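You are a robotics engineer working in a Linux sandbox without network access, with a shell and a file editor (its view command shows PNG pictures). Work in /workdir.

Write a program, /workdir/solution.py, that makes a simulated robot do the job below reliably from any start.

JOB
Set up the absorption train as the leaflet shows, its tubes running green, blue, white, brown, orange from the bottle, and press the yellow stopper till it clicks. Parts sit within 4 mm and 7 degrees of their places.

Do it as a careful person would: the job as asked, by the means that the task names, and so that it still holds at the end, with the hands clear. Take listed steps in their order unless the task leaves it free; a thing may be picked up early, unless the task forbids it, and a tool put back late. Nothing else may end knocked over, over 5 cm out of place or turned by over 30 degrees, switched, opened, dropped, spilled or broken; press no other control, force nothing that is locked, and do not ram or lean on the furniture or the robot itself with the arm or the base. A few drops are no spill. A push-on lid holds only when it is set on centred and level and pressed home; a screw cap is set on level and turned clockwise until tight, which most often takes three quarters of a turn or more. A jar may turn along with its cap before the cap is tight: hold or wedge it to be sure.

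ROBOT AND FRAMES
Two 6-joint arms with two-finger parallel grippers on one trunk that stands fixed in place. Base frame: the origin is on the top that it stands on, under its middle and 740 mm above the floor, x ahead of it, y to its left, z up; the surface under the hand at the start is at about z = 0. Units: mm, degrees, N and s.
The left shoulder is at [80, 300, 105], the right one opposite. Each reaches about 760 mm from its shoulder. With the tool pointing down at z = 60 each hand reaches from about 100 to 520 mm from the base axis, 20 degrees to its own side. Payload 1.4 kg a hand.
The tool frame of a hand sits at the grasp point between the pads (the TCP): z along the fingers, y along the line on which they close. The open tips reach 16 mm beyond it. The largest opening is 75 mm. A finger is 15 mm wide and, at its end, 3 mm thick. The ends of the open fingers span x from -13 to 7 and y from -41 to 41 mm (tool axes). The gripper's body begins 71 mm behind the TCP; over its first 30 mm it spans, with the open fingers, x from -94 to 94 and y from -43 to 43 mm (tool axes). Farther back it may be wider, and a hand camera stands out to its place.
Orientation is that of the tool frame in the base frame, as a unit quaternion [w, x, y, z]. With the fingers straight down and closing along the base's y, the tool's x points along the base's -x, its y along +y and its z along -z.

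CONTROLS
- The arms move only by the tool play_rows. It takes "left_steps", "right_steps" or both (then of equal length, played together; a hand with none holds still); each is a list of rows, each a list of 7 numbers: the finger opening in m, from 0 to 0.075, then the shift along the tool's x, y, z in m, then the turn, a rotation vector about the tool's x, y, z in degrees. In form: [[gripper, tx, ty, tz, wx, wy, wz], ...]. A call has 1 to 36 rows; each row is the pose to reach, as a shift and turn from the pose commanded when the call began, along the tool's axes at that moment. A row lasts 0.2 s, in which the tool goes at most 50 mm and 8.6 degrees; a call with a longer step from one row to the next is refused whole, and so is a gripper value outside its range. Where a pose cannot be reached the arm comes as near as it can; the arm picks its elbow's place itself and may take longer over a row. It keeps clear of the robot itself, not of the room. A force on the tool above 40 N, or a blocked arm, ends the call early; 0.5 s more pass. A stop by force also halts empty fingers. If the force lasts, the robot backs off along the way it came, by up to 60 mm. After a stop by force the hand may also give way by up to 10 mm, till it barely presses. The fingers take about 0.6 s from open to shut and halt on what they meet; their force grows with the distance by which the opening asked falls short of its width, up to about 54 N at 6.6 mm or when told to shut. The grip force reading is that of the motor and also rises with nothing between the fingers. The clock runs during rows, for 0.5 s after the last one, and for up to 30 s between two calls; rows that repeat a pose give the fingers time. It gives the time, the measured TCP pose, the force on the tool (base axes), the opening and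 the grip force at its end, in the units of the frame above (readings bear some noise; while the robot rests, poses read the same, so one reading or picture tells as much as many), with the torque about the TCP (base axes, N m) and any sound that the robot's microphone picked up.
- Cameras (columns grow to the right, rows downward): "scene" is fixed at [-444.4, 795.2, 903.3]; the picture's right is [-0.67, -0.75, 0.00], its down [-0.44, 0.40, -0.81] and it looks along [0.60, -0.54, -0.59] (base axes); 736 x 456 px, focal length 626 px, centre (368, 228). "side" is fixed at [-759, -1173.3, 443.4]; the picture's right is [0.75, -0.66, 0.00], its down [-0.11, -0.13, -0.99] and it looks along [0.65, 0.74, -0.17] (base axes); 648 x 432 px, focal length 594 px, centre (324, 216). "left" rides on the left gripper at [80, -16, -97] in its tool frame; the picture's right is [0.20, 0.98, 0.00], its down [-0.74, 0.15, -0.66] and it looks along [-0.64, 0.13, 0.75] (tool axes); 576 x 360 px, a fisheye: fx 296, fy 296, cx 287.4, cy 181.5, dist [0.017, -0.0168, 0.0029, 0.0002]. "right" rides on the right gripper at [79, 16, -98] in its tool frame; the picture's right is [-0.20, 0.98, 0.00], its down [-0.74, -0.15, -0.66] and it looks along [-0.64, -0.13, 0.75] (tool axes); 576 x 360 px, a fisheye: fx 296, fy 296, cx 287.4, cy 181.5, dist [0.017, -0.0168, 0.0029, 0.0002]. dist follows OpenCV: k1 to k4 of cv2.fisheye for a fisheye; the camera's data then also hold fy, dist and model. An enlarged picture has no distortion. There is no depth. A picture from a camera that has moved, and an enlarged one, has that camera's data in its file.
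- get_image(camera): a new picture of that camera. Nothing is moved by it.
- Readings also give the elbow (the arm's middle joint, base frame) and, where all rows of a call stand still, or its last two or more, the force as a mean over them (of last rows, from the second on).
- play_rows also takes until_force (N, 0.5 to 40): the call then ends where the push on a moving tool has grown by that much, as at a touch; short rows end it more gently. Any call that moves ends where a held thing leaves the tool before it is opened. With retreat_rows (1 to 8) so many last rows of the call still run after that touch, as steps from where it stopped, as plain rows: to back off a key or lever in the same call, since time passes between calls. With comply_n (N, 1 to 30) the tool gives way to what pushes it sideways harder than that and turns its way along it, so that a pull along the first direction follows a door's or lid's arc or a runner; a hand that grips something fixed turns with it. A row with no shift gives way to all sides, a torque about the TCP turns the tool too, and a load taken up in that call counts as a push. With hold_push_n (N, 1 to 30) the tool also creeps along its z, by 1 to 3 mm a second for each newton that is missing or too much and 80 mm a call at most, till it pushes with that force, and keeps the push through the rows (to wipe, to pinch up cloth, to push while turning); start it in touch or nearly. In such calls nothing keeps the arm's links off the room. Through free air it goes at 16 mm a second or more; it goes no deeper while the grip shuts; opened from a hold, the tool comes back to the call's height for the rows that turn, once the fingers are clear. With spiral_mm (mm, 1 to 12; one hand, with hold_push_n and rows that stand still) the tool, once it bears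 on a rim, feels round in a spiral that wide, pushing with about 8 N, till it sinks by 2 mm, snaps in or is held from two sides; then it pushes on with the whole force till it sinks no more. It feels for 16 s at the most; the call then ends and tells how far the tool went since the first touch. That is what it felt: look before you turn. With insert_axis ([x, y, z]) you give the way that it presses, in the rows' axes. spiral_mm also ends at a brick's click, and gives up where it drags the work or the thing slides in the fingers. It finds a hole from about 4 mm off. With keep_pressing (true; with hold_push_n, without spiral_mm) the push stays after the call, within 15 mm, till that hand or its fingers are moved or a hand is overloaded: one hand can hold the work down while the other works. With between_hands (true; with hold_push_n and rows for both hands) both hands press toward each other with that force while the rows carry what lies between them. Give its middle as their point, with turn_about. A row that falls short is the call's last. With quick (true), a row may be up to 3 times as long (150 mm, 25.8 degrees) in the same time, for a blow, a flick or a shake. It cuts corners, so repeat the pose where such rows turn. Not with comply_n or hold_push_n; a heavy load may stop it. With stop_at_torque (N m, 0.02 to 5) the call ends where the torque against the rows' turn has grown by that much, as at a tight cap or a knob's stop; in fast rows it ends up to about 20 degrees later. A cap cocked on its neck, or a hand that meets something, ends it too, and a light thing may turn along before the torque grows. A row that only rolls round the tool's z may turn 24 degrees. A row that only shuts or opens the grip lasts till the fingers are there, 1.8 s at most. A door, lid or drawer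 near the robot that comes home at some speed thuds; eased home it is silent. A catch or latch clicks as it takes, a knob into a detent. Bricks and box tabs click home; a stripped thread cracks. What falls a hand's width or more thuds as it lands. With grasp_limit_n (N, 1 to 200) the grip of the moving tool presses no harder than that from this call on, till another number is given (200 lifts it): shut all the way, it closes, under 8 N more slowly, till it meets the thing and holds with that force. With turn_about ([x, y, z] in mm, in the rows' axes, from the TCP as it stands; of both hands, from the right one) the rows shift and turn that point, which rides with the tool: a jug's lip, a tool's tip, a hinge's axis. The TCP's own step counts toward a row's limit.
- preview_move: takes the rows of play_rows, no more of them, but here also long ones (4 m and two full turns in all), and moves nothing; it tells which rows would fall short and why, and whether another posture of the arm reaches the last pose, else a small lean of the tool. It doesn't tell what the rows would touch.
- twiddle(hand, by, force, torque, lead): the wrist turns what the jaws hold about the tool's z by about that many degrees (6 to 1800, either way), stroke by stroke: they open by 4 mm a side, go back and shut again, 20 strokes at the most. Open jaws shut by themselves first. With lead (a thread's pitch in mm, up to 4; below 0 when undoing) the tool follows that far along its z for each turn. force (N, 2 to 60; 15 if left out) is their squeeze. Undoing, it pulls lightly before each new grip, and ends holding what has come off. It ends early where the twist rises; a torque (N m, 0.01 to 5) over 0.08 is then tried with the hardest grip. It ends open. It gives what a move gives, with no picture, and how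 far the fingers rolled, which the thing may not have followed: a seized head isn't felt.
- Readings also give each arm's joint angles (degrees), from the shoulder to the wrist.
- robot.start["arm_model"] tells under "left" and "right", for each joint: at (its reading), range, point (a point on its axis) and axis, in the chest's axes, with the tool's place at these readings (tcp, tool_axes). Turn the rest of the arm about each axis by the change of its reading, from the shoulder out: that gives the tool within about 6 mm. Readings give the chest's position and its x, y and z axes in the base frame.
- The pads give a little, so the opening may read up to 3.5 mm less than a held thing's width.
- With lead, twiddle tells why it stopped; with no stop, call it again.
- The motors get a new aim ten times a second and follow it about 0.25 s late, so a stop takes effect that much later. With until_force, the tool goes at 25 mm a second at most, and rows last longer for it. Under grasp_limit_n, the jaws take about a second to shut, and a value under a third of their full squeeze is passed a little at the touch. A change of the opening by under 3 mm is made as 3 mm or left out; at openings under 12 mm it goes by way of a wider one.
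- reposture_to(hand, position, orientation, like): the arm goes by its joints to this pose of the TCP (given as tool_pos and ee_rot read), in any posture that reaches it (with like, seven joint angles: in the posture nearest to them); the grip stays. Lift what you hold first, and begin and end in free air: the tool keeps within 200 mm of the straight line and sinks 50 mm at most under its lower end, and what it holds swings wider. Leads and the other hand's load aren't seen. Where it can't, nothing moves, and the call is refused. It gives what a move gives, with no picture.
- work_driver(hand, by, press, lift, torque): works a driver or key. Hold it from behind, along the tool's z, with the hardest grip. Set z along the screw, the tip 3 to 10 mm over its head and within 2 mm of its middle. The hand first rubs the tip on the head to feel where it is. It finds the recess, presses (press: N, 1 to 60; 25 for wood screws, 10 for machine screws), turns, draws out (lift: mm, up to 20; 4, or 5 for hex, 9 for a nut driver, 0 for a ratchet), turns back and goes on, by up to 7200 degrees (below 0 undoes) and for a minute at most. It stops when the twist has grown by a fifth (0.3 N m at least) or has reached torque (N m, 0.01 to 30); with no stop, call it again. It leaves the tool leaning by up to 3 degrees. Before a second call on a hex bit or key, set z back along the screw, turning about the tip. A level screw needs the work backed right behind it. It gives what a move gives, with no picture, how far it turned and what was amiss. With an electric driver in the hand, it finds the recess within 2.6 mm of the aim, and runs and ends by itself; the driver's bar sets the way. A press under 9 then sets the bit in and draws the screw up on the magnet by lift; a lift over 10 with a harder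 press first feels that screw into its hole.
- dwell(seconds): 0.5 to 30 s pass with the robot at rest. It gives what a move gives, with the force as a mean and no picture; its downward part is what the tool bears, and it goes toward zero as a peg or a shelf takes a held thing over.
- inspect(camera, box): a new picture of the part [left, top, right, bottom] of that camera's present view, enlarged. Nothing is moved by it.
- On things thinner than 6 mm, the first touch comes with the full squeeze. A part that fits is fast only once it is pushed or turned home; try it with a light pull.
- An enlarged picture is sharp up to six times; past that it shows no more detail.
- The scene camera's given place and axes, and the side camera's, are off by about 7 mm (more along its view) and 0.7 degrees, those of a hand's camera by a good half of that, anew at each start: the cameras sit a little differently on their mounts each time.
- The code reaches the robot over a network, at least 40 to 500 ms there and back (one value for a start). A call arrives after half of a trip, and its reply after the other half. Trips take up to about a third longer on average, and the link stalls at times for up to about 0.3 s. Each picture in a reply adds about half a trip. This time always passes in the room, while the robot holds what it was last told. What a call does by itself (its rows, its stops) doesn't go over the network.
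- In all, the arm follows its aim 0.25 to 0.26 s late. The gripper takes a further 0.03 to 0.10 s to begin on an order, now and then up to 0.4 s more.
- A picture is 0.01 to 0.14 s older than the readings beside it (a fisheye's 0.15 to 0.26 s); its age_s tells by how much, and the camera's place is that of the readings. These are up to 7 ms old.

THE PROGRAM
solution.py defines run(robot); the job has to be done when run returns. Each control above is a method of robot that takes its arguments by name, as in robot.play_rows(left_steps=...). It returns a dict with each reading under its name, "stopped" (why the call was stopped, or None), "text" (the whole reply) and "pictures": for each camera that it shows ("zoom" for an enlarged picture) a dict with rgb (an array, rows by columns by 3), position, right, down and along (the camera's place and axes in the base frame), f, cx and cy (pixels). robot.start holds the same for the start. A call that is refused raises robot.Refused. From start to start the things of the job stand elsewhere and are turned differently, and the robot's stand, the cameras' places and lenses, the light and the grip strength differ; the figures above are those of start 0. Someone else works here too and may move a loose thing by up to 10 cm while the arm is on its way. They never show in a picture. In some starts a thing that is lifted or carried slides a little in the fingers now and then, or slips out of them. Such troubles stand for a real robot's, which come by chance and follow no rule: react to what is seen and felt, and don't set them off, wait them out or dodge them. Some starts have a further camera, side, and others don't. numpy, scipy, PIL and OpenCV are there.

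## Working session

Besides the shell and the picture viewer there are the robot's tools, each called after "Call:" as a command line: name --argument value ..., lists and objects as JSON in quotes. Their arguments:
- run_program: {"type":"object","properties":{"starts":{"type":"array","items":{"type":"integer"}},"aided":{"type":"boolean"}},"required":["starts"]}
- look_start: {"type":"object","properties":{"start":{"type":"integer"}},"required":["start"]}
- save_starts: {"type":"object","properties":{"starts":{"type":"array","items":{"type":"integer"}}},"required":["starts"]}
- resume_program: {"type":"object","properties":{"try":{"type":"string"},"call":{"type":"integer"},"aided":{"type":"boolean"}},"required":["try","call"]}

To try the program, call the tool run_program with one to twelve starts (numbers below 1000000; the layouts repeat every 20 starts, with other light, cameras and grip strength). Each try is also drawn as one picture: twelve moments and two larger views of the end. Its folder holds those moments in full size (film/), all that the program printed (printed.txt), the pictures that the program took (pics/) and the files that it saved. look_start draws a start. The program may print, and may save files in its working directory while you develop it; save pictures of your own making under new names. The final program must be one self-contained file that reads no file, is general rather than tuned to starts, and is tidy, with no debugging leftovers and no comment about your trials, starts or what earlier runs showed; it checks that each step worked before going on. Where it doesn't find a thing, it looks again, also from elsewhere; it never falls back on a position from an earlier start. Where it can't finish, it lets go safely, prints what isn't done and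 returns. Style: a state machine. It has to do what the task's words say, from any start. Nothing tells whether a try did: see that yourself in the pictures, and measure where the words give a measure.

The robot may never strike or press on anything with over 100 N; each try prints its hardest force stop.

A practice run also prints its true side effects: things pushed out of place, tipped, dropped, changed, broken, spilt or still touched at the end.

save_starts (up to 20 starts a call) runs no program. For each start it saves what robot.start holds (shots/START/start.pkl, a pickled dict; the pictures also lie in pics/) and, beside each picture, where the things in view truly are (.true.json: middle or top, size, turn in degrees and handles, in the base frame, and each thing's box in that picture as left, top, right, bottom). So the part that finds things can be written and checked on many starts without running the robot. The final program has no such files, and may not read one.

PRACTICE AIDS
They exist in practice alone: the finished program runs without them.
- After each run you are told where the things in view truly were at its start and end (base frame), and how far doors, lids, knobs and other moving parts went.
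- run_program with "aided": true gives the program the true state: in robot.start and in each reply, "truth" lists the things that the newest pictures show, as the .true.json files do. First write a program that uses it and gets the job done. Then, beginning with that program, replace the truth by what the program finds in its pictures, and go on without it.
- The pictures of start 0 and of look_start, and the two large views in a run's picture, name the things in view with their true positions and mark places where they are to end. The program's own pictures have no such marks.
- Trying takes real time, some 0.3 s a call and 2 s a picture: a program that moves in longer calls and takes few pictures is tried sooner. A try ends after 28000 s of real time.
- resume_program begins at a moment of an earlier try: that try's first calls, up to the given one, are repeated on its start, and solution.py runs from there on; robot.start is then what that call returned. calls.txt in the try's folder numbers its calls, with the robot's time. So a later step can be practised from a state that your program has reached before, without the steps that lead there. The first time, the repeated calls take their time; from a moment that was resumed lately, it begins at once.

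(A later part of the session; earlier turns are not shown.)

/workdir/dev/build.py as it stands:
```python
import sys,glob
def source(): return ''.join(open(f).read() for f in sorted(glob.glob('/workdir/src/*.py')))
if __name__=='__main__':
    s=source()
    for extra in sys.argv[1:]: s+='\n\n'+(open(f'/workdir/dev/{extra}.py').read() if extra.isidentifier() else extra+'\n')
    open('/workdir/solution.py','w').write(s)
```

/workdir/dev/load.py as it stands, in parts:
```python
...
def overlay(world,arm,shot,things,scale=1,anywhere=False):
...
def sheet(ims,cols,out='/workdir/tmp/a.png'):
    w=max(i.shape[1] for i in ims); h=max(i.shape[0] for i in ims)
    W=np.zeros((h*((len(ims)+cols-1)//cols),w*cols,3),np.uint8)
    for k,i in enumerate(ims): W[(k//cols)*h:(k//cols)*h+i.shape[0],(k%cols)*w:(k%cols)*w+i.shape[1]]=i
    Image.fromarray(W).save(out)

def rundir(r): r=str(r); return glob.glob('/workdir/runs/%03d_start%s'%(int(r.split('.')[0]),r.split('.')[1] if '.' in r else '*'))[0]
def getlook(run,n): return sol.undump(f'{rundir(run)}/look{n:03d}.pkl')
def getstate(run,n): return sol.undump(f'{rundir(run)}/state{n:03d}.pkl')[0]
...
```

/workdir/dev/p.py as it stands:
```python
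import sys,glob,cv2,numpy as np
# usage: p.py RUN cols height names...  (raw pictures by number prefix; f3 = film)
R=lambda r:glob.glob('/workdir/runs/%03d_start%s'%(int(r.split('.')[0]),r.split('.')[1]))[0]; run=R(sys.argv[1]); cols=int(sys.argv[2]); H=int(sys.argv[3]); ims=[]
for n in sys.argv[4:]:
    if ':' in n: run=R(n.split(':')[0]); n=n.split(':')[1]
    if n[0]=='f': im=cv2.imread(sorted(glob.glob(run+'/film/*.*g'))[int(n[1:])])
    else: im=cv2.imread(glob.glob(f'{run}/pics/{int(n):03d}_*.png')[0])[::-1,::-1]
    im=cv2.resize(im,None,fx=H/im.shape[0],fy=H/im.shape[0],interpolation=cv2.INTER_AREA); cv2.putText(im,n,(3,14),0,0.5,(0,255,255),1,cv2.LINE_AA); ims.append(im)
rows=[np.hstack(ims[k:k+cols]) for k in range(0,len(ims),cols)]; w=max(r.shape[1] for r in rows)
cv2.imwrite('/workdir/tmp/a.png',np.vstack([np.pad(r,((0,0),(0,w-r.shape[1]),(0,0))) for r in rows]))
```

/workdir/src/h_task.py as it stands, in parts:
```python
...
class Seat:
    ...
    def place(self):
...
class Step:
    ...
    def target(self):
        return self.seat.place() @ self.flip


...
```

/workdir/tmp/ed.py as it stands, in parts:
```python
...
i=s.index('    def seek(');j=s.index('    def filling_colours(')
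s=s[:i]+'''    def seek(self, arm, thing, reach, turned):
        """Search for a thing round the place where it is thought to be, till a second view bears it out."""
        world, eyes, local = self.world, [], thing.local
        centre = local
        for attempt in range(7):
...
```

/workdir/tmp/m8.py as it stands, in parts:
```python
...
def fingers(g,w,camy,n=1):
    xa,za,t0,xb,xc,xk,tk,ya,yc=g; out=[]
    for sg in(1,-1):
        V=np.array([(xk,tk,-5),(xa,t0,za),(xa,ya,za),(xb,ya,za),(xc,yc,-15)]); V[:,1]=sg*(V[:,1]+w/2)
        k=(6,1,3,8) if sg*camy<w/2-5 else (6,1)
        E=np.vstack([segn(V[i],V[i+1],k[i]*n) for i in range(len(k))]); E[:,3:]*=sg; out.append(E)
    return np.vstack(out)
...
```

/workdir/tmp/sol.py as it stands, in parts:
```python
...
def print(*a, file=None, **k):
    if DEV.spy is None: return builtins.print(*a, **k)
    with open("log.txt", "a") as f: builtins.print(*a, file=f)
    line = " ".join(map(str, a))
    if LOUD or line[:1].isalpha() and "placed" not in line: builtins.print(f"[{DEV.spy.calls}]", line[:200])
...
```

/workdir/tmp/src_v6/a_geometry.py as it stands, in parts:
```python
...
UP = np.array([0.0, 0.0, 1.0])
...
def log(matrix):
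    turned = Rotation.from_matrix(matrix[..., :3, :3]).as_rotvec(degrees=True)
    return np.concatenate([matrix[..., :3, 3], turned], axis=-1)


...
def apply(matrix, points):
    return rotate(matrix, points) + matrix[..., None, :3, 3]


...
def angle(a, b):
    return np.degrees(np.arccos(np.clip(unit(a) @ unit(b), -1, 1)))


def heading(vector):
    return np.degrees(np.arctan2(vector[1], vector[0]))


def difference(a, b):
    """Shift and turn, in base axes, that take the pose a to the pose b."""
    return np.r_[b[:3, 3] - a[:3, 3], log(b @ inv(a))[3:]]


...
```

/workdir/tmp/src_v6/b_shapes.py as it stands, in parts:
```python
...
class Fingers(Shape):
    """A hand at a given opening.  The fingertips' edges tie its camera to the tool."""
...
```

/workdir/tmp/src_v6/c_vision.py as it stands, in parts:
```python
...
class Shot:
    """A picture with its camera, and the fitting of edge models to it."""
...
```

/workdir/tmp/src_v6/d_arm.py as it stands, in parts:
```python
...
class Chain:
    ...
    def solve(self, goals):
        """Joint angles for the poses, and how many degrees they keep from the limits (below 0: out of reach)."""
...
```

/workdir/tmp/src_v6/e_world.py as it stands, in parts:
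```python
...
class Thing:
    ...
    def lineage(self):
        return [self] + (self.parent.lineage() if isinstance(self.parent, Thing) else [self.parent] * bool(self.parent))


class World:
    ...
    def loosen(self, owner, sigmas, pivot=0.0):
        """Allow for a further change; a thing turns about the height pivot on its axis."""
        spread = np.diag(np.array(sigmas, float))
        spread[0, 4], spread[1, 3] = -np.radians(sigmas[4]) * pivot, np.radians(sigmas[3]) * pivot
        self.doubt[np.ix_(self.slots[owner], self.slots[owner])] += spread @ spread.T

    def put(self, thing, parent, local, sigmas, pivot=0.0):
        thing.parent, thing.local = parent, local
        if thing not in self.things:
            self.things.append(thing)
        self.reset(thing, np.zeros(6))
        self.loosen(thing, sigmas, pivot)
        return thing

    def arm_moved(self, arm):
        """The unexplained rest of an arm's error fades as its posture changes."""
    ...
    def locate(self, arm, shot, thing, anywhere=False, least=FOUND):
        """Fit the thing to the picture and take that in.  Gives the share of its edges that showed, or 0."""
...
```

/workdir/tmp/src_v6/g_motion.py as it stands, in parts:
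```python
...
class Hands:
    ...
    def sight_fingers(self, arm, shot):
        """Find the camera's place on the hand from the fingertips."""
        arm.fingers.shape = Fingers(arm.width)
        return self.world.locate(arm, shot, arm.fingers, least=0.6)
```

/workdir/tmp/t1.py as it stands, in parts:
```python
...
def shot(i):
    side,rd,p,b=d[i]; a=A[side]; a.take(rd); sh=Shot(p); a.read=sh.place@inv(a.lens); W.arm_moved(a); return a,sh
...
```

Call:
run_program --starts '[44,48,51]'

```text
start 44: the program ran to its end; ended at 694 s after 498 calls; force stops 0; side effects: none; picture: runs/046_start44/film.png
truly, at the start (base frame, mm): absorption rack middle [264.0, 55.0, 41.0], turned -90.0 degrees; two-necked bottle middle [224.0, 374.0, 64.0], turned -88.0 degrees; green absorption tube middle [348.0, 333.0, 63.0], turned -88.0 degrees; blue absorption tube middle [341.0, 470.0, 63.0], turned -87.0 degrees; white absorption tube middle [349.0, 288.0, 63.0], turned -87.0 degrees; brown absorption tube middle [343.0, 424.0, 63.0], turned -87.0 degrees; orange absorption tube middle [344.0, 378.0, 63.0], turned -88.0 degrees; glass bridge middle [220.0, -202.0, 30.0], turned -90.0 degrees; glass bridge middle [220.0, -318.0, 30.0], turned -90.0 degrees; glass bridge middle [280.0, -202.0, 30.0], turned -90.0 degrees; glass bridge middle [280.0, -318.0, 30.0], turned -90.0 degrees; glass bridge middle [340.0, -202.0, 30.0], turned -90.0 degrees; guard tube middle [400.0, -310.0, 49.0], turned -90.0 degrees; dropping funnel middle [400.0, -210.0, 57.0], turned -90.0 degrees; funnel stopper middle [340.0, -318.0, 21.0], turned 90.0 degrees; bridge tray middle [305.0, -260.0, 9.0], turned -90.0 degrees
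truly, at the end (base frame, mm): absorption rack middle [264.0, 55.0, 41.0], turned -90.0 degrees; two-necked bottle middle [263.0, 180.0, 77.0], turned -90.0 degrees; green absorption tube middle [263.0, 130.0, 76.0], turned -89.0 degrees; blue absorption tube middle [263.0, 80.0, 76.0], turned -89.0 degrees; white absorption tube middle [264.0, 30.0, 76.0], turned -90.0 degrees; brown absorption tube middle [264.0, -20.0, 76.0], turned -90.0 degrees; orange absorption tube middle [265.0, -70.0, 76.0], turned -89.0 degrees; glass bridge middle [245.0, 155.0, 150.0], turned -89.0 degrees; glass bridge middle [282.0, 106.0, 150.0], turned 89.0 degrees; glass bridge middle [244.0, 56.0, 150.0], turned -90.0 degrees; glass bridge middle [283.0, 6.0, 151.0], turned -90.0 degrees; glass bridge middle [245.0, -44.0, 150.0], turned -88.0 degrees; guard tube middle [285.0, -68.0, 169.0], turned -92.0 degrees; dropping funnel middle [283.0, 180.0, 177.0], turned -90.0 degrees; funnel stopper middle [283.0, 180.0, 233.0], turned 91.0 degrees; absorption tube tray middle [295.0, 376.0, 27.0], turned -87.0 degrees
[163] insert: the white tube doesn't go home
[491] PRESS {'heard': 'snap'}
[498] real 88.547392408

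start 48: the program ran to its end; ended at 791 s after 486 calls; force stops 0; side effects: none; picture: runs/046_start48/film.png
truly, at the start (base frame, mm): absorption rack middle [213.0, -35.0, 41.0], turned -86.0 degrees; two-necked bottle middle [186.0, 289.0, 64.0], turned -91.0 degrees; green absorption tube middle [305.0, 240.0, 63.0], turned -89.0 degrees; blue absorption tube middle [301.0, 378.0, 63.0], turned -88.0 degrees; white absorption tube middle [307.0, 194.0, 63.0], turned -88.0 degrees; brown absorption tube middle [303.0, 332.0, 63.0], turned -88.0 degrees; orange absorption tube middle [302.0, 286.0, 63.0], turned -88.0 degrees; glass bridge middle [170.0, -302.0, 30.0], turned -90.0 degrees; glass bridge middle [170.0, -418.0, 30.0], turned -90.0 degrees; glass bridge middle [230.0, -302.0, 30.0], turned -90.0 degrees; glass bridge middle [230.0, -418.0, 30.0], turned -90.0 degrees; glass bridge middle [290.0, -302.0, 30.0], turned -90.0 degrees; guard tube middle [350.0, -410.0, 49.0], turned -90.0 degrees; dropping funnel middle [350.0, -310.0, 57.0], turned -90.0 degrees; funnel stopper middle [290.0, -418.0, 21.0], turned 90.0 degrees; absorption tube tray middle [253.0, 285.0, 27.0], turned -88.0 degrees
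truly, at the end (base frame, mm): absorption rack middle [213.0, -35.0, 41.0], turned -86.0 degrees; two-necked bottle middle [204.0, 90.0, 77.0], turned -86.0 degrees; green absorption tube middle [207.0, 40.0, 76.0], turned -86.0 degrees; blue absorption tube middle [210.0, -10.0, 76.0], turned -86.0 degrees; white absorption tube middle [214.0, -60.0, 76.0], turned -86.0 degrees; brown absorption tube middle [217.0, -109.0, 76.0], turned -86.0 degrees; orange absorption tube middle [221.0, -159.0, 76.0], turned -86.0 degrees; glass bridge middle [187.0, 64.0, 150.0], turned -87.0 degrees; glass bridge middle [227.0, 17.0, 150.0], turned 94.0 degrees; glass bridge middle [192.0, -35.0, 150.0], turned -86.0 degrees; glass bridge middle [235.0, -82.0, 151.0], turned 94.0 degrees; glass bridge middle [200.0, -135.0, 151.0], turned -84.0 degrees; guard tube middle [243.0, -156.0, 169.0], turned -87.0 degrees; dropping funnel middle [223.0, 91.0, 177.0], turned -85.0 degrees; funnel stopper middle [223.0, 91.0, 233.0], turned 94.0 degrees; bridge tray middle [255.0, -360.0, 9.0], turned -90.0 degrees
[479] PRESS {'heard': 'snap'}
[486] real 86.381178116

start 51: the program ran to its end; ended at 804 s after 494 calls; force stops 0; side effects: none; picture: runs/046_start51/film.png
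truly, at the start (base frame, mm): absorption rack middle [256.0, 162.0, 41.0], turned -86.0 degrees; two-necked bottle middle [235.0, 480.0, 64.0], turned -90.0 degrees; green absorption tube middle [356.0, 434.0, 63.0], turned -90.0 degrees; blue absorption tube middle [356.0, 572.0, 63.0], turned -90.0 degrees; white absorption tube middle [356.0, 388.0, 63.0], turned -90.0 degrees; brown absorption tube middle [356.0, 526.0, 63.0], turned -90.0 degrees; orange absorption tube middle [356.0, 480.0, 63.0], turned -90.0 degrees; glass bridge middle [220.0, -102.0, 30.0], turned -90.0 degrees; glass bridge middle [220.0, -218.0, 30.0], turned -90.0 degrees; glass bridge middle [280.0, -102.0, 30.0], turned -90.0 degrees; glass bridge middle [280.0, -218.0, 30.0], turned -90.0 degrees; glass bridge middle [340.0, -102.0, 30.0], turned -90.0 degrees; guard tube middle [400.0, -210.0, 49.0], turned -90.0 degrees; dropping funnel middle [400.0, -110.0, 57.0], turned -90.0 degrees; funnel stopper middle [340.0, -218.0, 21.0], turned 90.0 degrees; absorption tube tray middle [305.0, 480.0, 27.0], turned -90.0 degrees
truly, at the end (base frame, mm): absorption rack middle [256.0, 162.0, 41.0], turned -86.0 degrees; two-necked bottle middle [247.0, 286.0, 77.0], turned -86.0 degrees; green absorption tube middle [251.0, 236.0, 76.0], turned -86.0 degrees; blue absorption tube middle [254.0, 187.0, 76.0], turned -86.0 degrees; white absorption tube middle [258.0, 137.0, 76.0], turned -86.0 degrees; brown absorption tube middle [262.0, 87.0, 76.0], turned -86.0 degrees; orange absorption tube middle [266.0, 37.0, 76.0], turned -86.0 degrees; glass bridge middle [230.0, 260.0, 150.0], turned -85.0 degrees; glass bridge middle [273.0, 213.0, 150.0], turned -85.0 degrees; glass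 bridge middle [238.0, 161.0, 151.0], turned -85.0 degrees; glass bridge middle [280.0, 114.0, 150.0], turned -87.0 degrees; glass bridge middle [245.0, 61.0, 150.0], turned -85.0 degrees; guard tube middle [285.0, 41.0, 169.0], turned -86.0 degrees; dropping funnel middle [266.0, 287.0, 177.0], turned -85.0 degrees; funnel stopper middle [266.0, 287.0, 233.0], turned 96.0 degrees; absorption tube tray middle [305.0, 480.0, 27.0], turned -90.0 degrees
[130] insert: the blue tube doesn't go home
[487] PRESS {'heard': 'snap'}
[494] real 87.532084484
```

```bash
cd /workdir && python3 - <<'E'
import cv2,numpy as np,glob
r='runs/045_start44/'
ims=[cv2.resize(cv2.imread(r+f'pics/{n}_left.png')[::-1,::-1][130:360,130:400],None,fx=2.4,fy=2.4,interpolation=cv2.INTER_CUBIC) for n in (106,109)]
f=cv2.imread(sorted(glob.glob(r+'film/*'))[9]); print(f.shape, sorted(glob.glob(r+'film/*')))
h,w=f.shape[:2]; c=f[int(h*.3):int(h*.72),int(w*.33):int(w*.6)]; ims.append(cv2.resize(c,None,fx=552/c.shape[0],fy=552/c.shape[0],interpolation=cv2.INTER_CUBIC)[:552])
cv2.imwrite('tmp/a.png',np.hstack([i[:552] for i in ims]))
E
```

```text
(400, 640, 3) ['runs/045_start44/film/00_0s.png', 'runs/045_start44/film/01_12s.png', 'runs/045_start44/film/02_37s.png', 'runs/045_start44/film/03_52s.png', 'runs/045_start44/film/04_64s.png', 'runs/045_start44/film/05_82s.png', 'runs/045_start44/film/06_94s.png', 'runs/045_start44/film/07_112s.png', 'runs/045_start44/film/08_126s.png', 'runs/045_start44/film/09_143s.png', 'runs/045_start44/film/10_172s.png', 'runs/045_start44/film/11_214s.png']
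```

View /workdir/tmp/a.png

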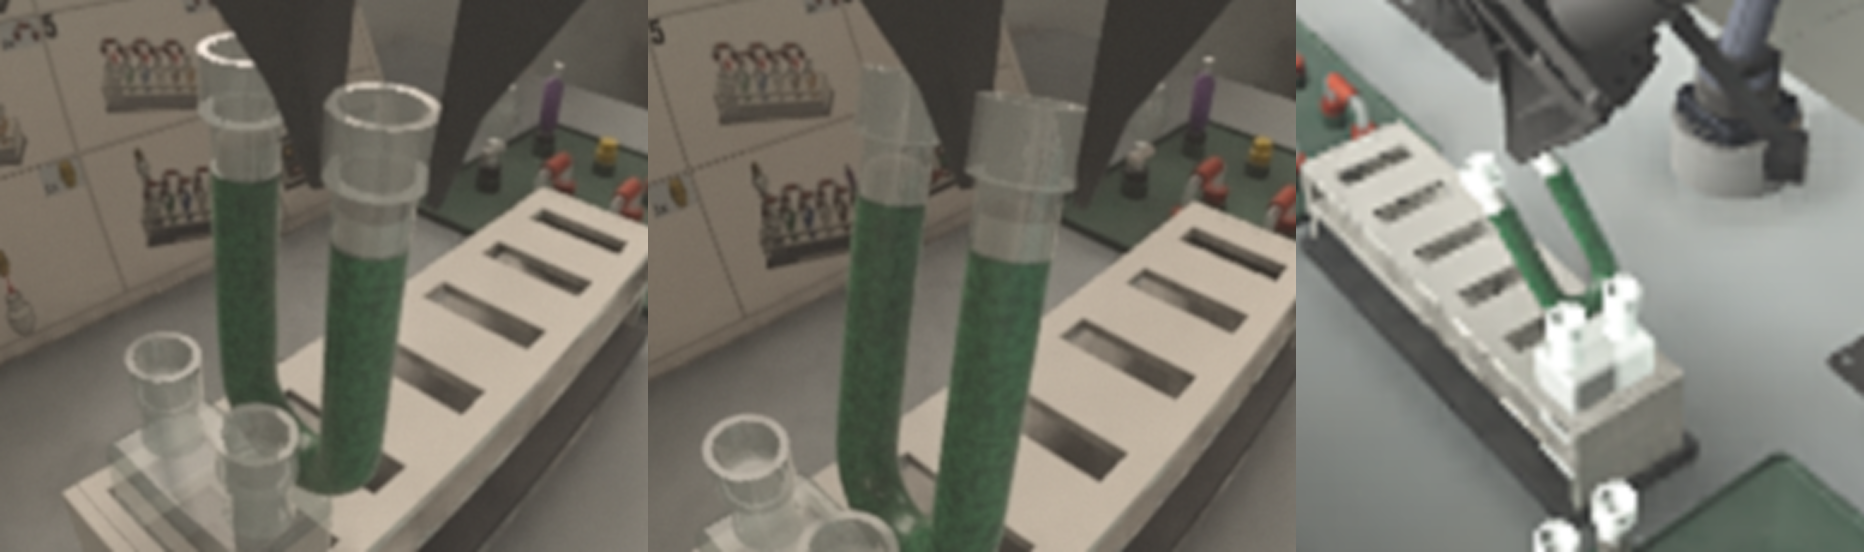

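```bash
cd /workdir && python3 dev/p.py 45.51 4 300 182 185 190 194 197 203 207 213 216 235 244 297
```

```text
(no output)
```

View /workdir/tmp/a.png

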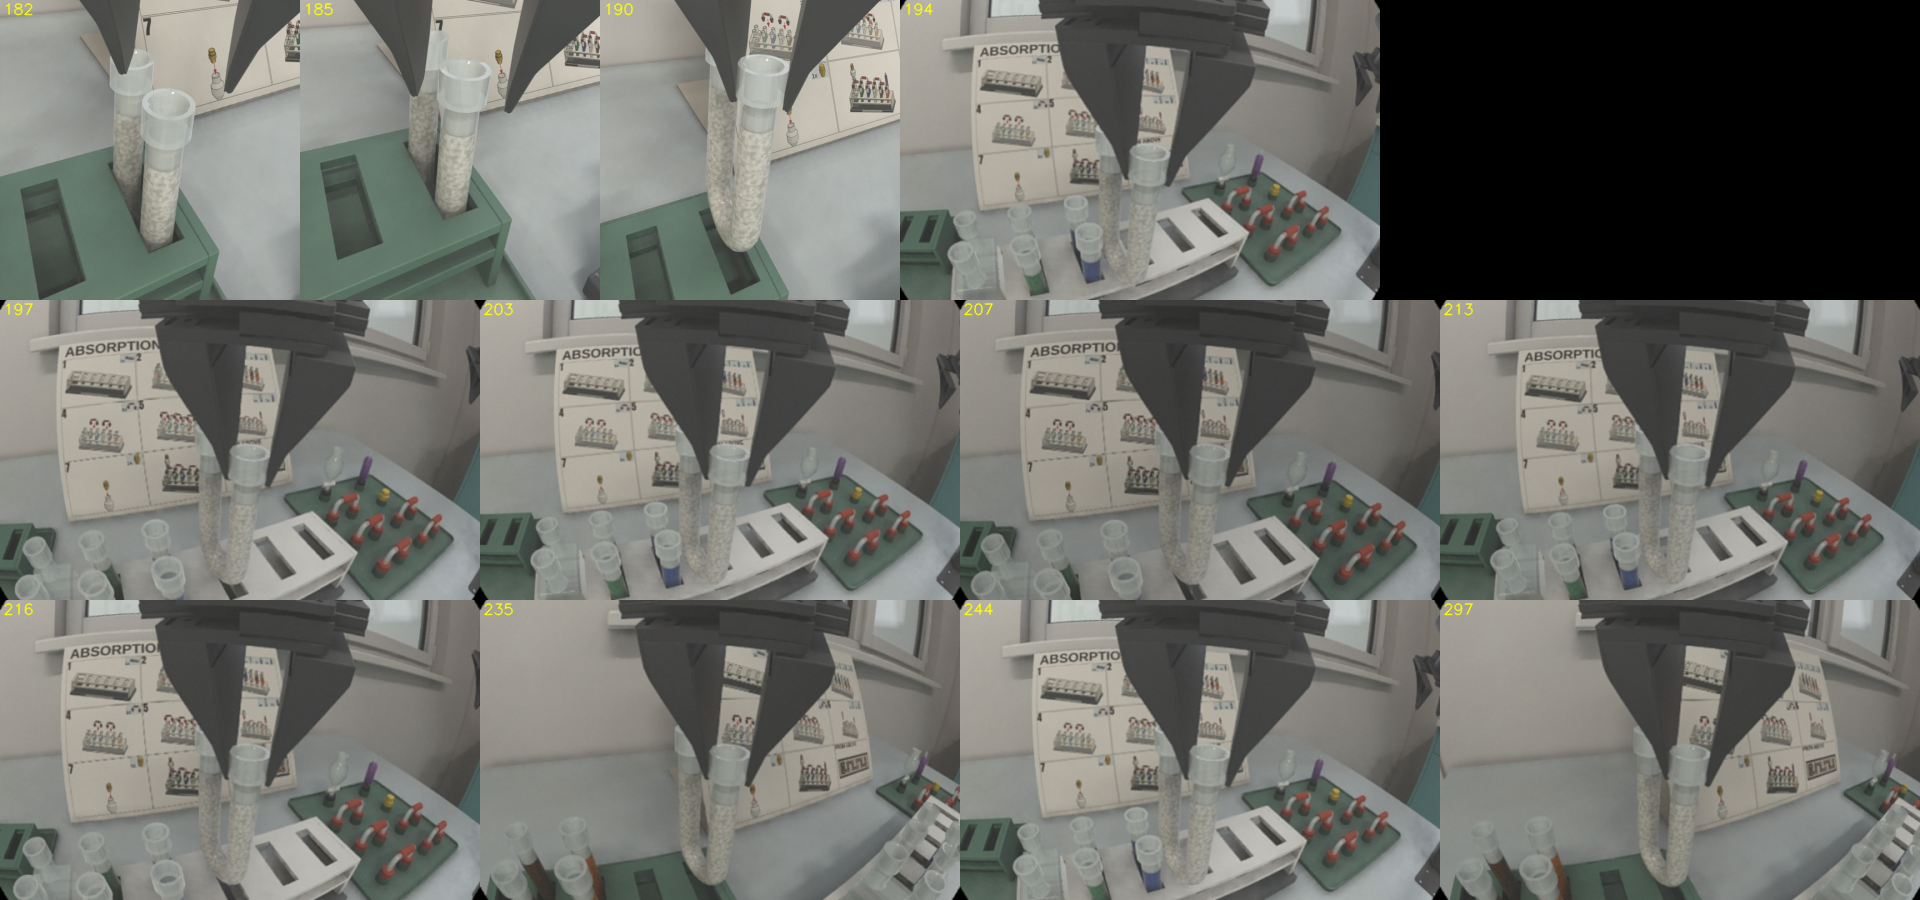

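```bash
cd /workdir && cat runs/045_start51/pics/197_left.json | cut -c1-500; echo; awk '/== approach white tube/{p=1} /== release white tube/{p=0} p' runs/046_start51/log.txt | cut -c1-140 | grep -v "^  ("; awk '/== approach green tube/{p=1} /== release green tube/{p=0} p' runs/046_start44/log.txt | cut -c1-140 | grep -v "^  ("
```

```text
{"position": [135.6, 182.6, 270.0], "right": [0.3795, 0.9207, -0.0916], "down": [0.4279, -0.0869, 0.8996], "along": [0.8203, -0.3805, -0.4269], "f": 296.0, "cx": 287.4, "cy": 181.5, "fy": 296.0, "dist": [0.017, -0.0168, 0.0029, 0.0002], "model": "fisheye", "age_s": 0.207}

== approach white tube call 147 t=247.7
    [150] l tube stand 0.94 d=[ 2.2 -1.  -0.7 -0.3 -0.4 -0.2]
    [150] l white tube 0.90 d=[-0.4  0.4  0.2  0.   0.1  0. ]
   grasp az -39 tilt 24 point [  0. -19. 113.]
== grasp white tube call 150 t=254.6
    [153] l white tube 0.76 d=[-0.5 -0.1  0.2 -0.1 -0.1  0.1]
    [153] l fingers 0.92 d=[-0.  0.  0. -0. -0. -0.]
== lift white tube call 155 t=262.1
    [158] l white tube 0.79 d=[ 0.8  0.3  0.4  0.3 -0.3  0.5]
== carry white tube call 158 t=265.3
    [161] l rack 0.66 d=[ 0.8 -0.4  0.3 -0.1 -0.2  0.1]
    [161] l white tube 0.75 d=[-0.3 -0.1 -0.1 -0.   0.1  0.6]
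== insert white tube call 161 t=274.6
    [164] l rack 0.72 d=[ 0.  -0.2  0.2 -0.1 -0.1  0.1]
    [164] l white tube 0.73 d=[-0.3  0.1 -0.   0.1  0.1  0.2]
  lower_in True 43.1
    [169] l rack 0.77 d=[ 0.7 -0.1  0.   0.1 -0.1  0.1]
    [169] l white tube 0.74 d=[-0.3 -0.1  0.  -0.1  0.1 -0. ]
  insert State.RELEASE 0.3
== approach green tube call 81 t=129.1
    [84] l tube stand 0.72 d=[ 0.  -1.4  1.3  0.4  0.3 -0. ]
    [84] l green tube 0.86 d=[ 0.   0.6 -0.5 -0.4 -0.2  0. ]
   grasp az -62 tilt 25 point [  0. -19. 113.]
== grasp green tube call 84 t=135.3
    [87] l green tube 0.88 d=[-0.   0.3 -0.6  0.2 -0.1  0.2]
    [87] l fingers 0.84 d=[-0.  0.  0.  0.  0.  0.]
== lift green tube call 88 t=139.8
    [91] l green tube 0.81 d=[-0.4  0.1  1.   0.7  0.1  0.9]
== carry green tube call 91 t=142.5
    [94] l rack 0.81 d=[-1.3  0.8  0.1  0.2  0.1  0.1]
    [94] l green tube 0.70 d=[-0.1 -1.  -0.9 -0.3 -0.  -0.8]
== insert green tube call 94 t=152.1
    [97] l rack 0.82 d=[ 1.3 -0.5  0.5  0.1 -0.2 -0.2]
    [97] l green tube 0.73 d=[-0.1 -1.1 -0.2 -0.5  0.1 -0.8]
  lower_in True 53.4
    [105] l rack 0.79 d=[ 1.1 -0.2  0.1  0.  -0.1 -0.1]
    [105] l green tube 0.73 d=[-0.7 -0.4 -0.1 -0.2  0.4 -0.4]
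  insert State.RELEASE 0.8
```

```bash
cd /workdir && cat > dev/replay.py <<'E'
exec(open('/workdir/dev/load.py').read())
def picture(run,n):
    f=glob.glob(f'{rundir(run)}/pics/{n:03d}_*.png')[0]; d=json.load(open(f[:-3]+'json')); d['rgb']=np.array(Image.open(f).convert('RGB')); return Shot(d)
def goto(a,arm,shot):
    arm.read=shot.place@inv(arm.lens); arm.angles=arm.chain.solve(arm.read[None])[0][0]; a.world.arm_moved(arm)
E
cat > tmp/r51.py <<'E'
exec(open('/workdir/dev/replay.py').read())
a=getstate('46.51',150); W=a.world; arm=a.left; st=a.step; part=st.part; ims=[]
def see(n,things):
    sh=picture('45.51',n); goto(a,arm,sh); r=[W.locate(arm,sh,t) for t in things]
    print(n,np.array(r),'in hand',log(inv(H0)@part.local) if part.parent is arm else '', 'to seat',difference(st.target(),part.place()))
    im=overlay(W,arm,sh,things,1 if sh.bend is None else 2); ims.append(im[:576,:576] if sh.bend is None else im[144:720,300:876]); return sh
see(182,part.lineage()[::-1]); sh=see(185,[part]); arm.width=37; a.hands.sight_fingers(arm,sh)
H0=inv(arm.place())@part.place(); W.put(part,arm,H0,[1.2,1.2,1.2,2,2,2],113); arm.width=19.4
see(190,[part])
for n in (194,197,203,207,213,216):
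    if n in(203,213): W.loosen(part,[1.5,1.5,1.5,2,2,2],113)
    W.loosen(part,[.3,.3,.3,.5,.5,.5],113); see(n,[a.rack,part])
sheet([ims[k] for k in (2,3,4,6,7,8)],3)
E
python3 tmp/r51.py
```

```text
182 [0.94 0.9 ] in hand  to seat [100.59 250.83 -13.1   -0.13   0.81  -4.38]
185 [0.74] in hand  to seat [100.54 250.86 -13.1   -0.14   0.83  -4.37]
190 [0.82] in hand [-1.3  -0.34  2.89 -0.24  0.37  0.18] to seat [ 99.65 249.73  47.49  -0.56   1.08  -4.  ]
194 [0.66 0.65] in hand [-0.59 -0.24  2.49  0.04 -0.14 -0.57] to seat [-35.73  23.78  78.06  -0.85  -0.07  -0.91]
197 [0.69 0.65] in hand [-1.01 -0.66  2.5  -0.03  0.03 -0.98] to seat [-4.09  3.21 74.58  0.69  0.79 -0.68]
203 [0.66 0.66] in hand [-1.75 -2.08  2.68 -0.41  0.32 -1.52] to seat [-37.07  23.71  85.44  -0.01   0.55  -0.94]
207 [0.72 0.67] in hand [-1.79 -2.12  2.71 -0.4   0.38 -1.55] to seat [-2.62  1.75 74.73  0.25  0.44  0.24]
213 [0.67 0.68] in hand [-1.48 -1.77  2.68 -0.27  0.29 -1.88] to seat [-36.4   21.59  88.12  -0.17   0.13  -0.52]
216 [0.72 0.67] in hand [-1.84 -2.    2.75 -0.33  0.46 -1.92] to seat [-0.99  3.15 75.9   0.72  0.27 -0.2 ]
```

View /workdir/tmp/a.png

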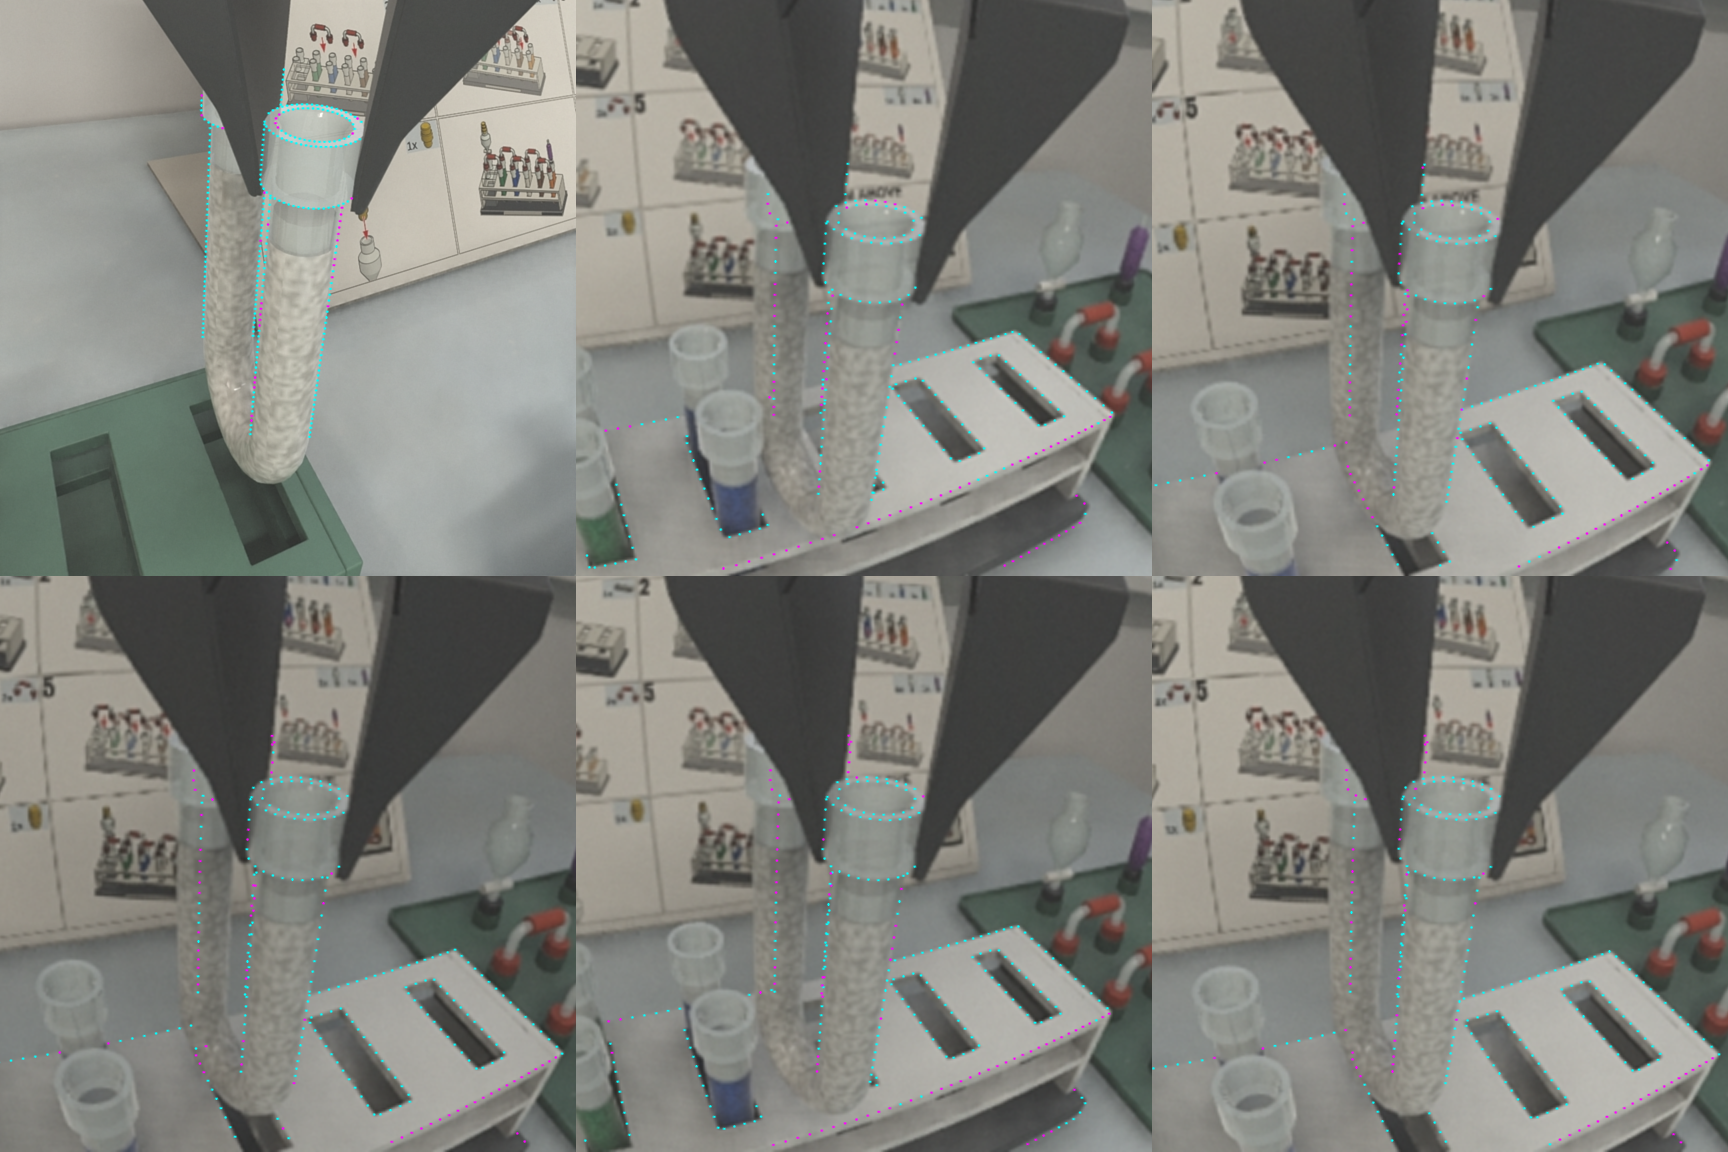

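```bash
cd /workdir && ls runs/045_start48/pics/*.png | tail -42 | xargs -n1 basename | tr '\n' ' '; echo; ls runs/045_start48/film; grep -n "" runs/045_start48/calls.txt | sed -n 545,590p | cut -d: -f2 | tr '\n' ';'
```

```text
527_zoom.png 530_zoom.png 533_zoom.png 539_zoom.png 545_zoom.png 548_zoom.png 551_zoom.png 556_zoom.png 560_zoom.png 563_zoom.png 570_zoom.png 576_zoom.png 579_zoom.png 582_zoom.png 586_zoom.png 589_zoom.png 592_zoom.png 598_zoom.png 604_zoom.png 608_zoom.png 611_zoom.png 617_left.png 620_zoom.png 626_left.png 629_left.png 632_zoom.png 635_left.png 638_left.png 641_zoom.png 645_zoom.png 651_left.png 654_left.png 657_zoom.png 660_left.png 663_left.png 666_zoom.png 669_left.png 672_left.png 676_zoom.png 679_left.png 682_left.png 685_zoom.png 
00_0s.png
01_41s.png
02_79s.png
03_119s.png
04_169s.png
05_238s.png
06_376s.png
07_515s.png
08_671s.png
09_785s.png
10_918s.png
11_1044s.png
545 866.6 s inspect;546 868.3 s play_rows;547 869.8 s play_rows;548 871.6 s play_rows;549 872.5 s play_rows;550 872.8 s inspect;551 878.5 s play_rows;552 882.3 s play_rows;553 883.2 s play_rows;554 883.5 s inspect;555 885.7 s play_rows;556 886.7 s play_rows;557 886.9 s inspect;558 889.2 s play_rows;559 890.7 s play_rows;560 892.4 s play_rows;561 896.1 s play_rows;562 897.1 s play_rows;563 897.3 s get_image;564 902.0 s play_rows;565 902.9 s play_rows;566 903.1 s inspect;567 918.0 s play_rows;568 929.2 s play_rows;569 930.8 s play_rows;570 931.7 s play_rows;571 932.0 s get_image;572 934.0 s play_rows;573 934.9 s play_rows;574 935.1 s get_image;575 942.2 s play_rows;576 943.2 s play_rows;577 943.5 s inspect;578 948.9 s play_rows;579 949.9 s play_rows;580 950.1 s get_image;581 952.8 s play_rows;582 953.7 s play_rows;583 953.9 s get_image;584 959.0 s play_rows;585 960.0 s play_rows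;586 960.2 s inspect;587 962.2 s play_rows;588 964.0 s play_rows;589 965.0 s play_rows;590 965.2 s inspect;
```

```bash
cd /workdir && python3 dev/p.py 45.48 6 310 560 570 576 579 582 586 589 592 598 604 608 611 620 632 641 645 657 685
```

```text
(no output)
```

View /workdir/tmp/a.png

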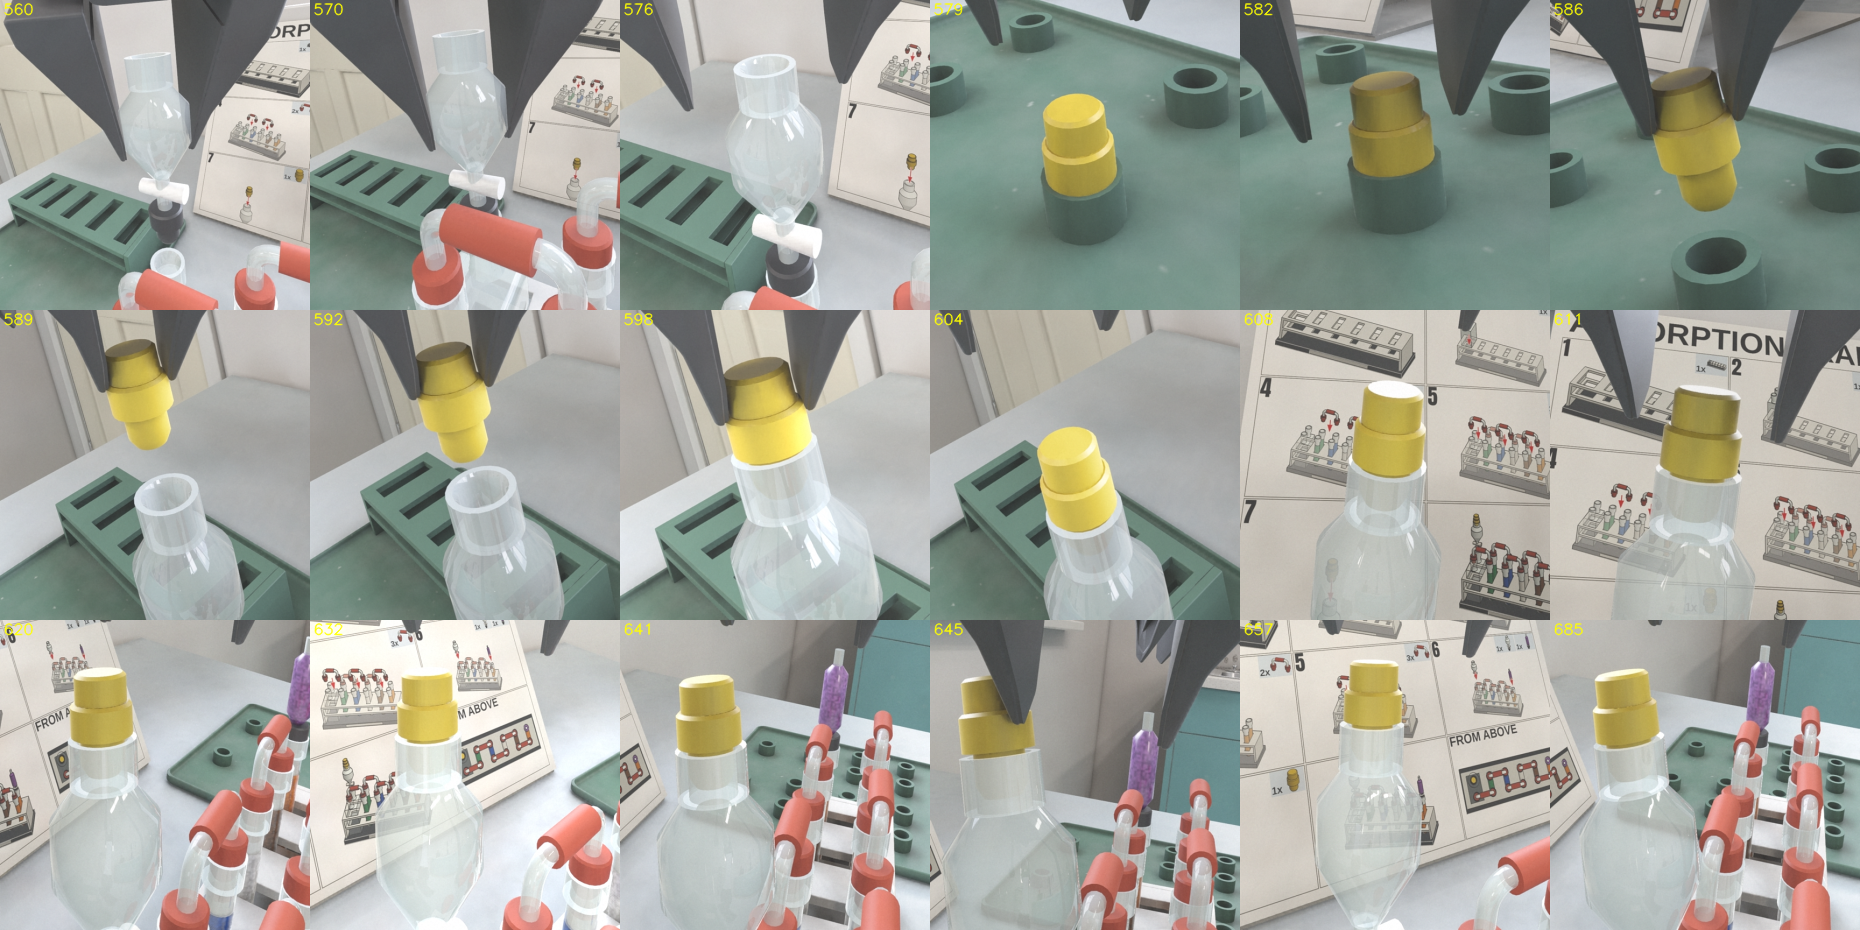

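```bash
cd /workdir && awk '/== check stopper/{n++} n>=1' runs/046_start48/log.txt | cut -c1-150 | head -32
```

```text
== check stopper call 460 t=750.4
  (461) r n=1 at [221.8  89.  290.6] lag [-0.1 -0.5  0.6  0.4 -0.2  0.1] F [-0.8 -1.1 -1.5] w 32.4 g 0.0   
    [462] r rack 0.00 d=[-0.  0.  0.  0.  0. -0.]
    [462] r bottle 0.00 d=[-0.  0. -0.  0.  0.  0.]
    [462] r funnel 0.77 d=[ 1.4 -0.6 -0.1 -0.1 -0.1 -0.1]
    [462] r stopper 0.87 d=[0.1 0.  1.7 1.5 2.  0.2]
  stopper placed [ 0.1 -0.   1.6  2.1 -1.3  0.2]
== next stopper call 462 t=751.4
== approach stopper call 462 t=751.4
  (463) r n=21 at [ 280.7 -454.   248.5] lag [-0.5  0.9 -1.1  0.2  0.3  0.3] F [ 1.7 -0.6  2. ] w 32.4 g 0.2   
  (464) l n=15 at [217.7  98.5 284.1] lag [ 0.3  1.4 -1.5  0.3  0.3 -0.1] F [ 0.6  0.8 -1.2] w 32.4 g 0.1   
  (465) l n=1 at [217.7  98.5 284.1] lag [ 0.3  1.4 -1.5  0.3  0.3 -0.1] F [-0.4  0.  -1.3] w 32.4 g 0.1   
    [466] l rack 0.00 d=[ 0. -0.  0. -0. -0. -0.]
    [466] l bottle 0.00 d=[-0.  0.  0. -0. -0. -0.]
    [466] l funnel 0.81 d=[-0.4  0.1 -0.3 -0.4 -0.  -0.1]
    [466] l stopper 0.77 d=[-0.3 -0.  -0.1 -0.7 -1.4 -0.3]
   grasp az -16 tilt 45 point [ 0.  0. 27.]
== grasp stopper call 466 t=762.3
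  (467) l n=5 at [218.   95.3 255.7] lag [ 0.5 -0.7 -0.   0.3  0.2  0.1] F [-0.6 -1.1  2.2] w 32.4 g 0.1   
  (468) l n=1 at [218.2  95.5 255.5] lag [ 0.6 -0.5 -0.2  0.3  0.2  0.1] F [ 0.1 -1.2  1.2] w 32.4 g 0.0   
    [469] l stopper 0.85 d=[-0.6  0.6  0.2  0.1 -0.5 -0.8]
    [469] l fingers 0.69 d=[-0.  0.  0.  0.  0.  0.]
  (470) l n=3 at [218.3  96.2 254.5] lag [ 1.1 -0.6 -0.4  0.2  0.1  0.2] F [-0.1 -1.6  1. ] w 32.4 g 0.1   
  (471) l n=3 at [217.5  96.5 254.6] lag [ 0.3 -0.3 -0.4  0.1 -0.1  0. ] F [ 0.4 -0.6  0.5] w 16.8 g 48.3 {'grasp_limit_n': 50}  
== press stopper call 471 t=769.5
  (472) l n=4 at [217.4  96.9 253.8] lag [ 9.3 -8.5 17.4 -4.2 -3.5  0.9] F [-0.3 -1.2  7.3] w 16.8 g 48.2   
  (473) l n=2 at [216.9  96.5 253.6] lag [ 12.1 -11.9  22.9  -5.3  -4.7   0.9] F [0.  0.2 8.6] w 16.8 g 47.9   
  (474) l n=2 at [217.4  97.8 253.2] lag [ 15.5 -14.   28.   -6.8  -5.9   1.4] F [-1.1  1.1  8.3] w 16.8 g 48.0   
  (475) l n=2 at [216.8  97.7 253.1] lag [ 18.2 -16.9  33.3  -8.2  -7.2   1.4] F [-0.3 -0.7 11.7] w 16.8 g 48.1   
  (476) l n=2 at [216.8  97.4 251. ] lag [ 21.2 -20.1  36.4  -9.2  -8.2   1.8] F [-0.4 -0.3 13.5] w 16.8 g 48.4   
  (477) l n=2 at [217.1  97.5 249.8] lag [ 24.5 -23.2  40.3 -10.3  -9.4   2.1] F [-1.1  0.8 14.5] w 16.8 g 48.3   
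  (478) l n=2 at [217.5  98.3 249.5] lag [ 28.2 -25.6  45.  -11.6 -10.8   2.2] F [-1.5 -0.3 15.6] w 16.8 g 48.1   
```

```bash
cd /workdir && cat > tmp/r48.py <<'E'
exec(open('/workdir/dev/replay.py').read())
a=getstate('46.48',466); W=a.world; arm=a.left; st=a.step; part=st.part; ims=[]; fun=part.parent
def see(n,things):
    sh=picture('45.48',n); goto(a,arm,sh); r=[W.locate(arm,sh,t) for t in things]
    z=arm.place()[:3,2]
    print(n,np.array(r),'az %.0f tilt %.0f'%(heading(z),angle(z,-UP)),'grip point in tool',apply(inv(arm.place())@part.place(),np.array([[0,0,27.]])), 'tilt funnel',log(fun.local)[3:],'stopper',log(part.local)[3:])
    ims.append(overlay(W,arm,sh,things)); return sh
arm.width=32.4
W.loosen(part,[1,1,1.5,1.5,1.5,1.5],12); W.loosen(fun,[1,1,1.5,1.5,1.5,1.5],12)
see(608,[fun,part]); sh=see(611,[part]); print(a.hands.sight_fingers(arm,sh)); ims[-1]=overlay(W,arm,sh,[part,fun,arm.fingers])
print(apply(inv(arm.place())@part.place(),np.array([[0,0,27.]])))
w,arm2,sh2=getlook('46.48',469); w=w.world; p=[t for t in w.things if t.name=='stopper'][0]; w.locate(arm2,sh2,p); arm2.fingers.shape=Fingers(arm2.width); ims.append(overlay(w,arm2,sh2,[p,arm2.fingers]))
sheet(ims,3)
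E
python3 tmp/r48.py
```

```text
608 [0.79 0.85] az -13 tilt 45 grip point in tool [[22.  -1.9 31.4]] tilt funnel [-1.04  0.21  0.58] stopper [ 1.25 -0.35 -0.03]
611 [0.84] az -15 tilt 45 grip point in tool [[ 1.    0.22 12.43]] tilt funnel [-1.03  0.22  0.61] stopper [ 1.24 -0.37  0.14]
0.6888596783893002
[[ 1.01  0.22 12.42]]
```

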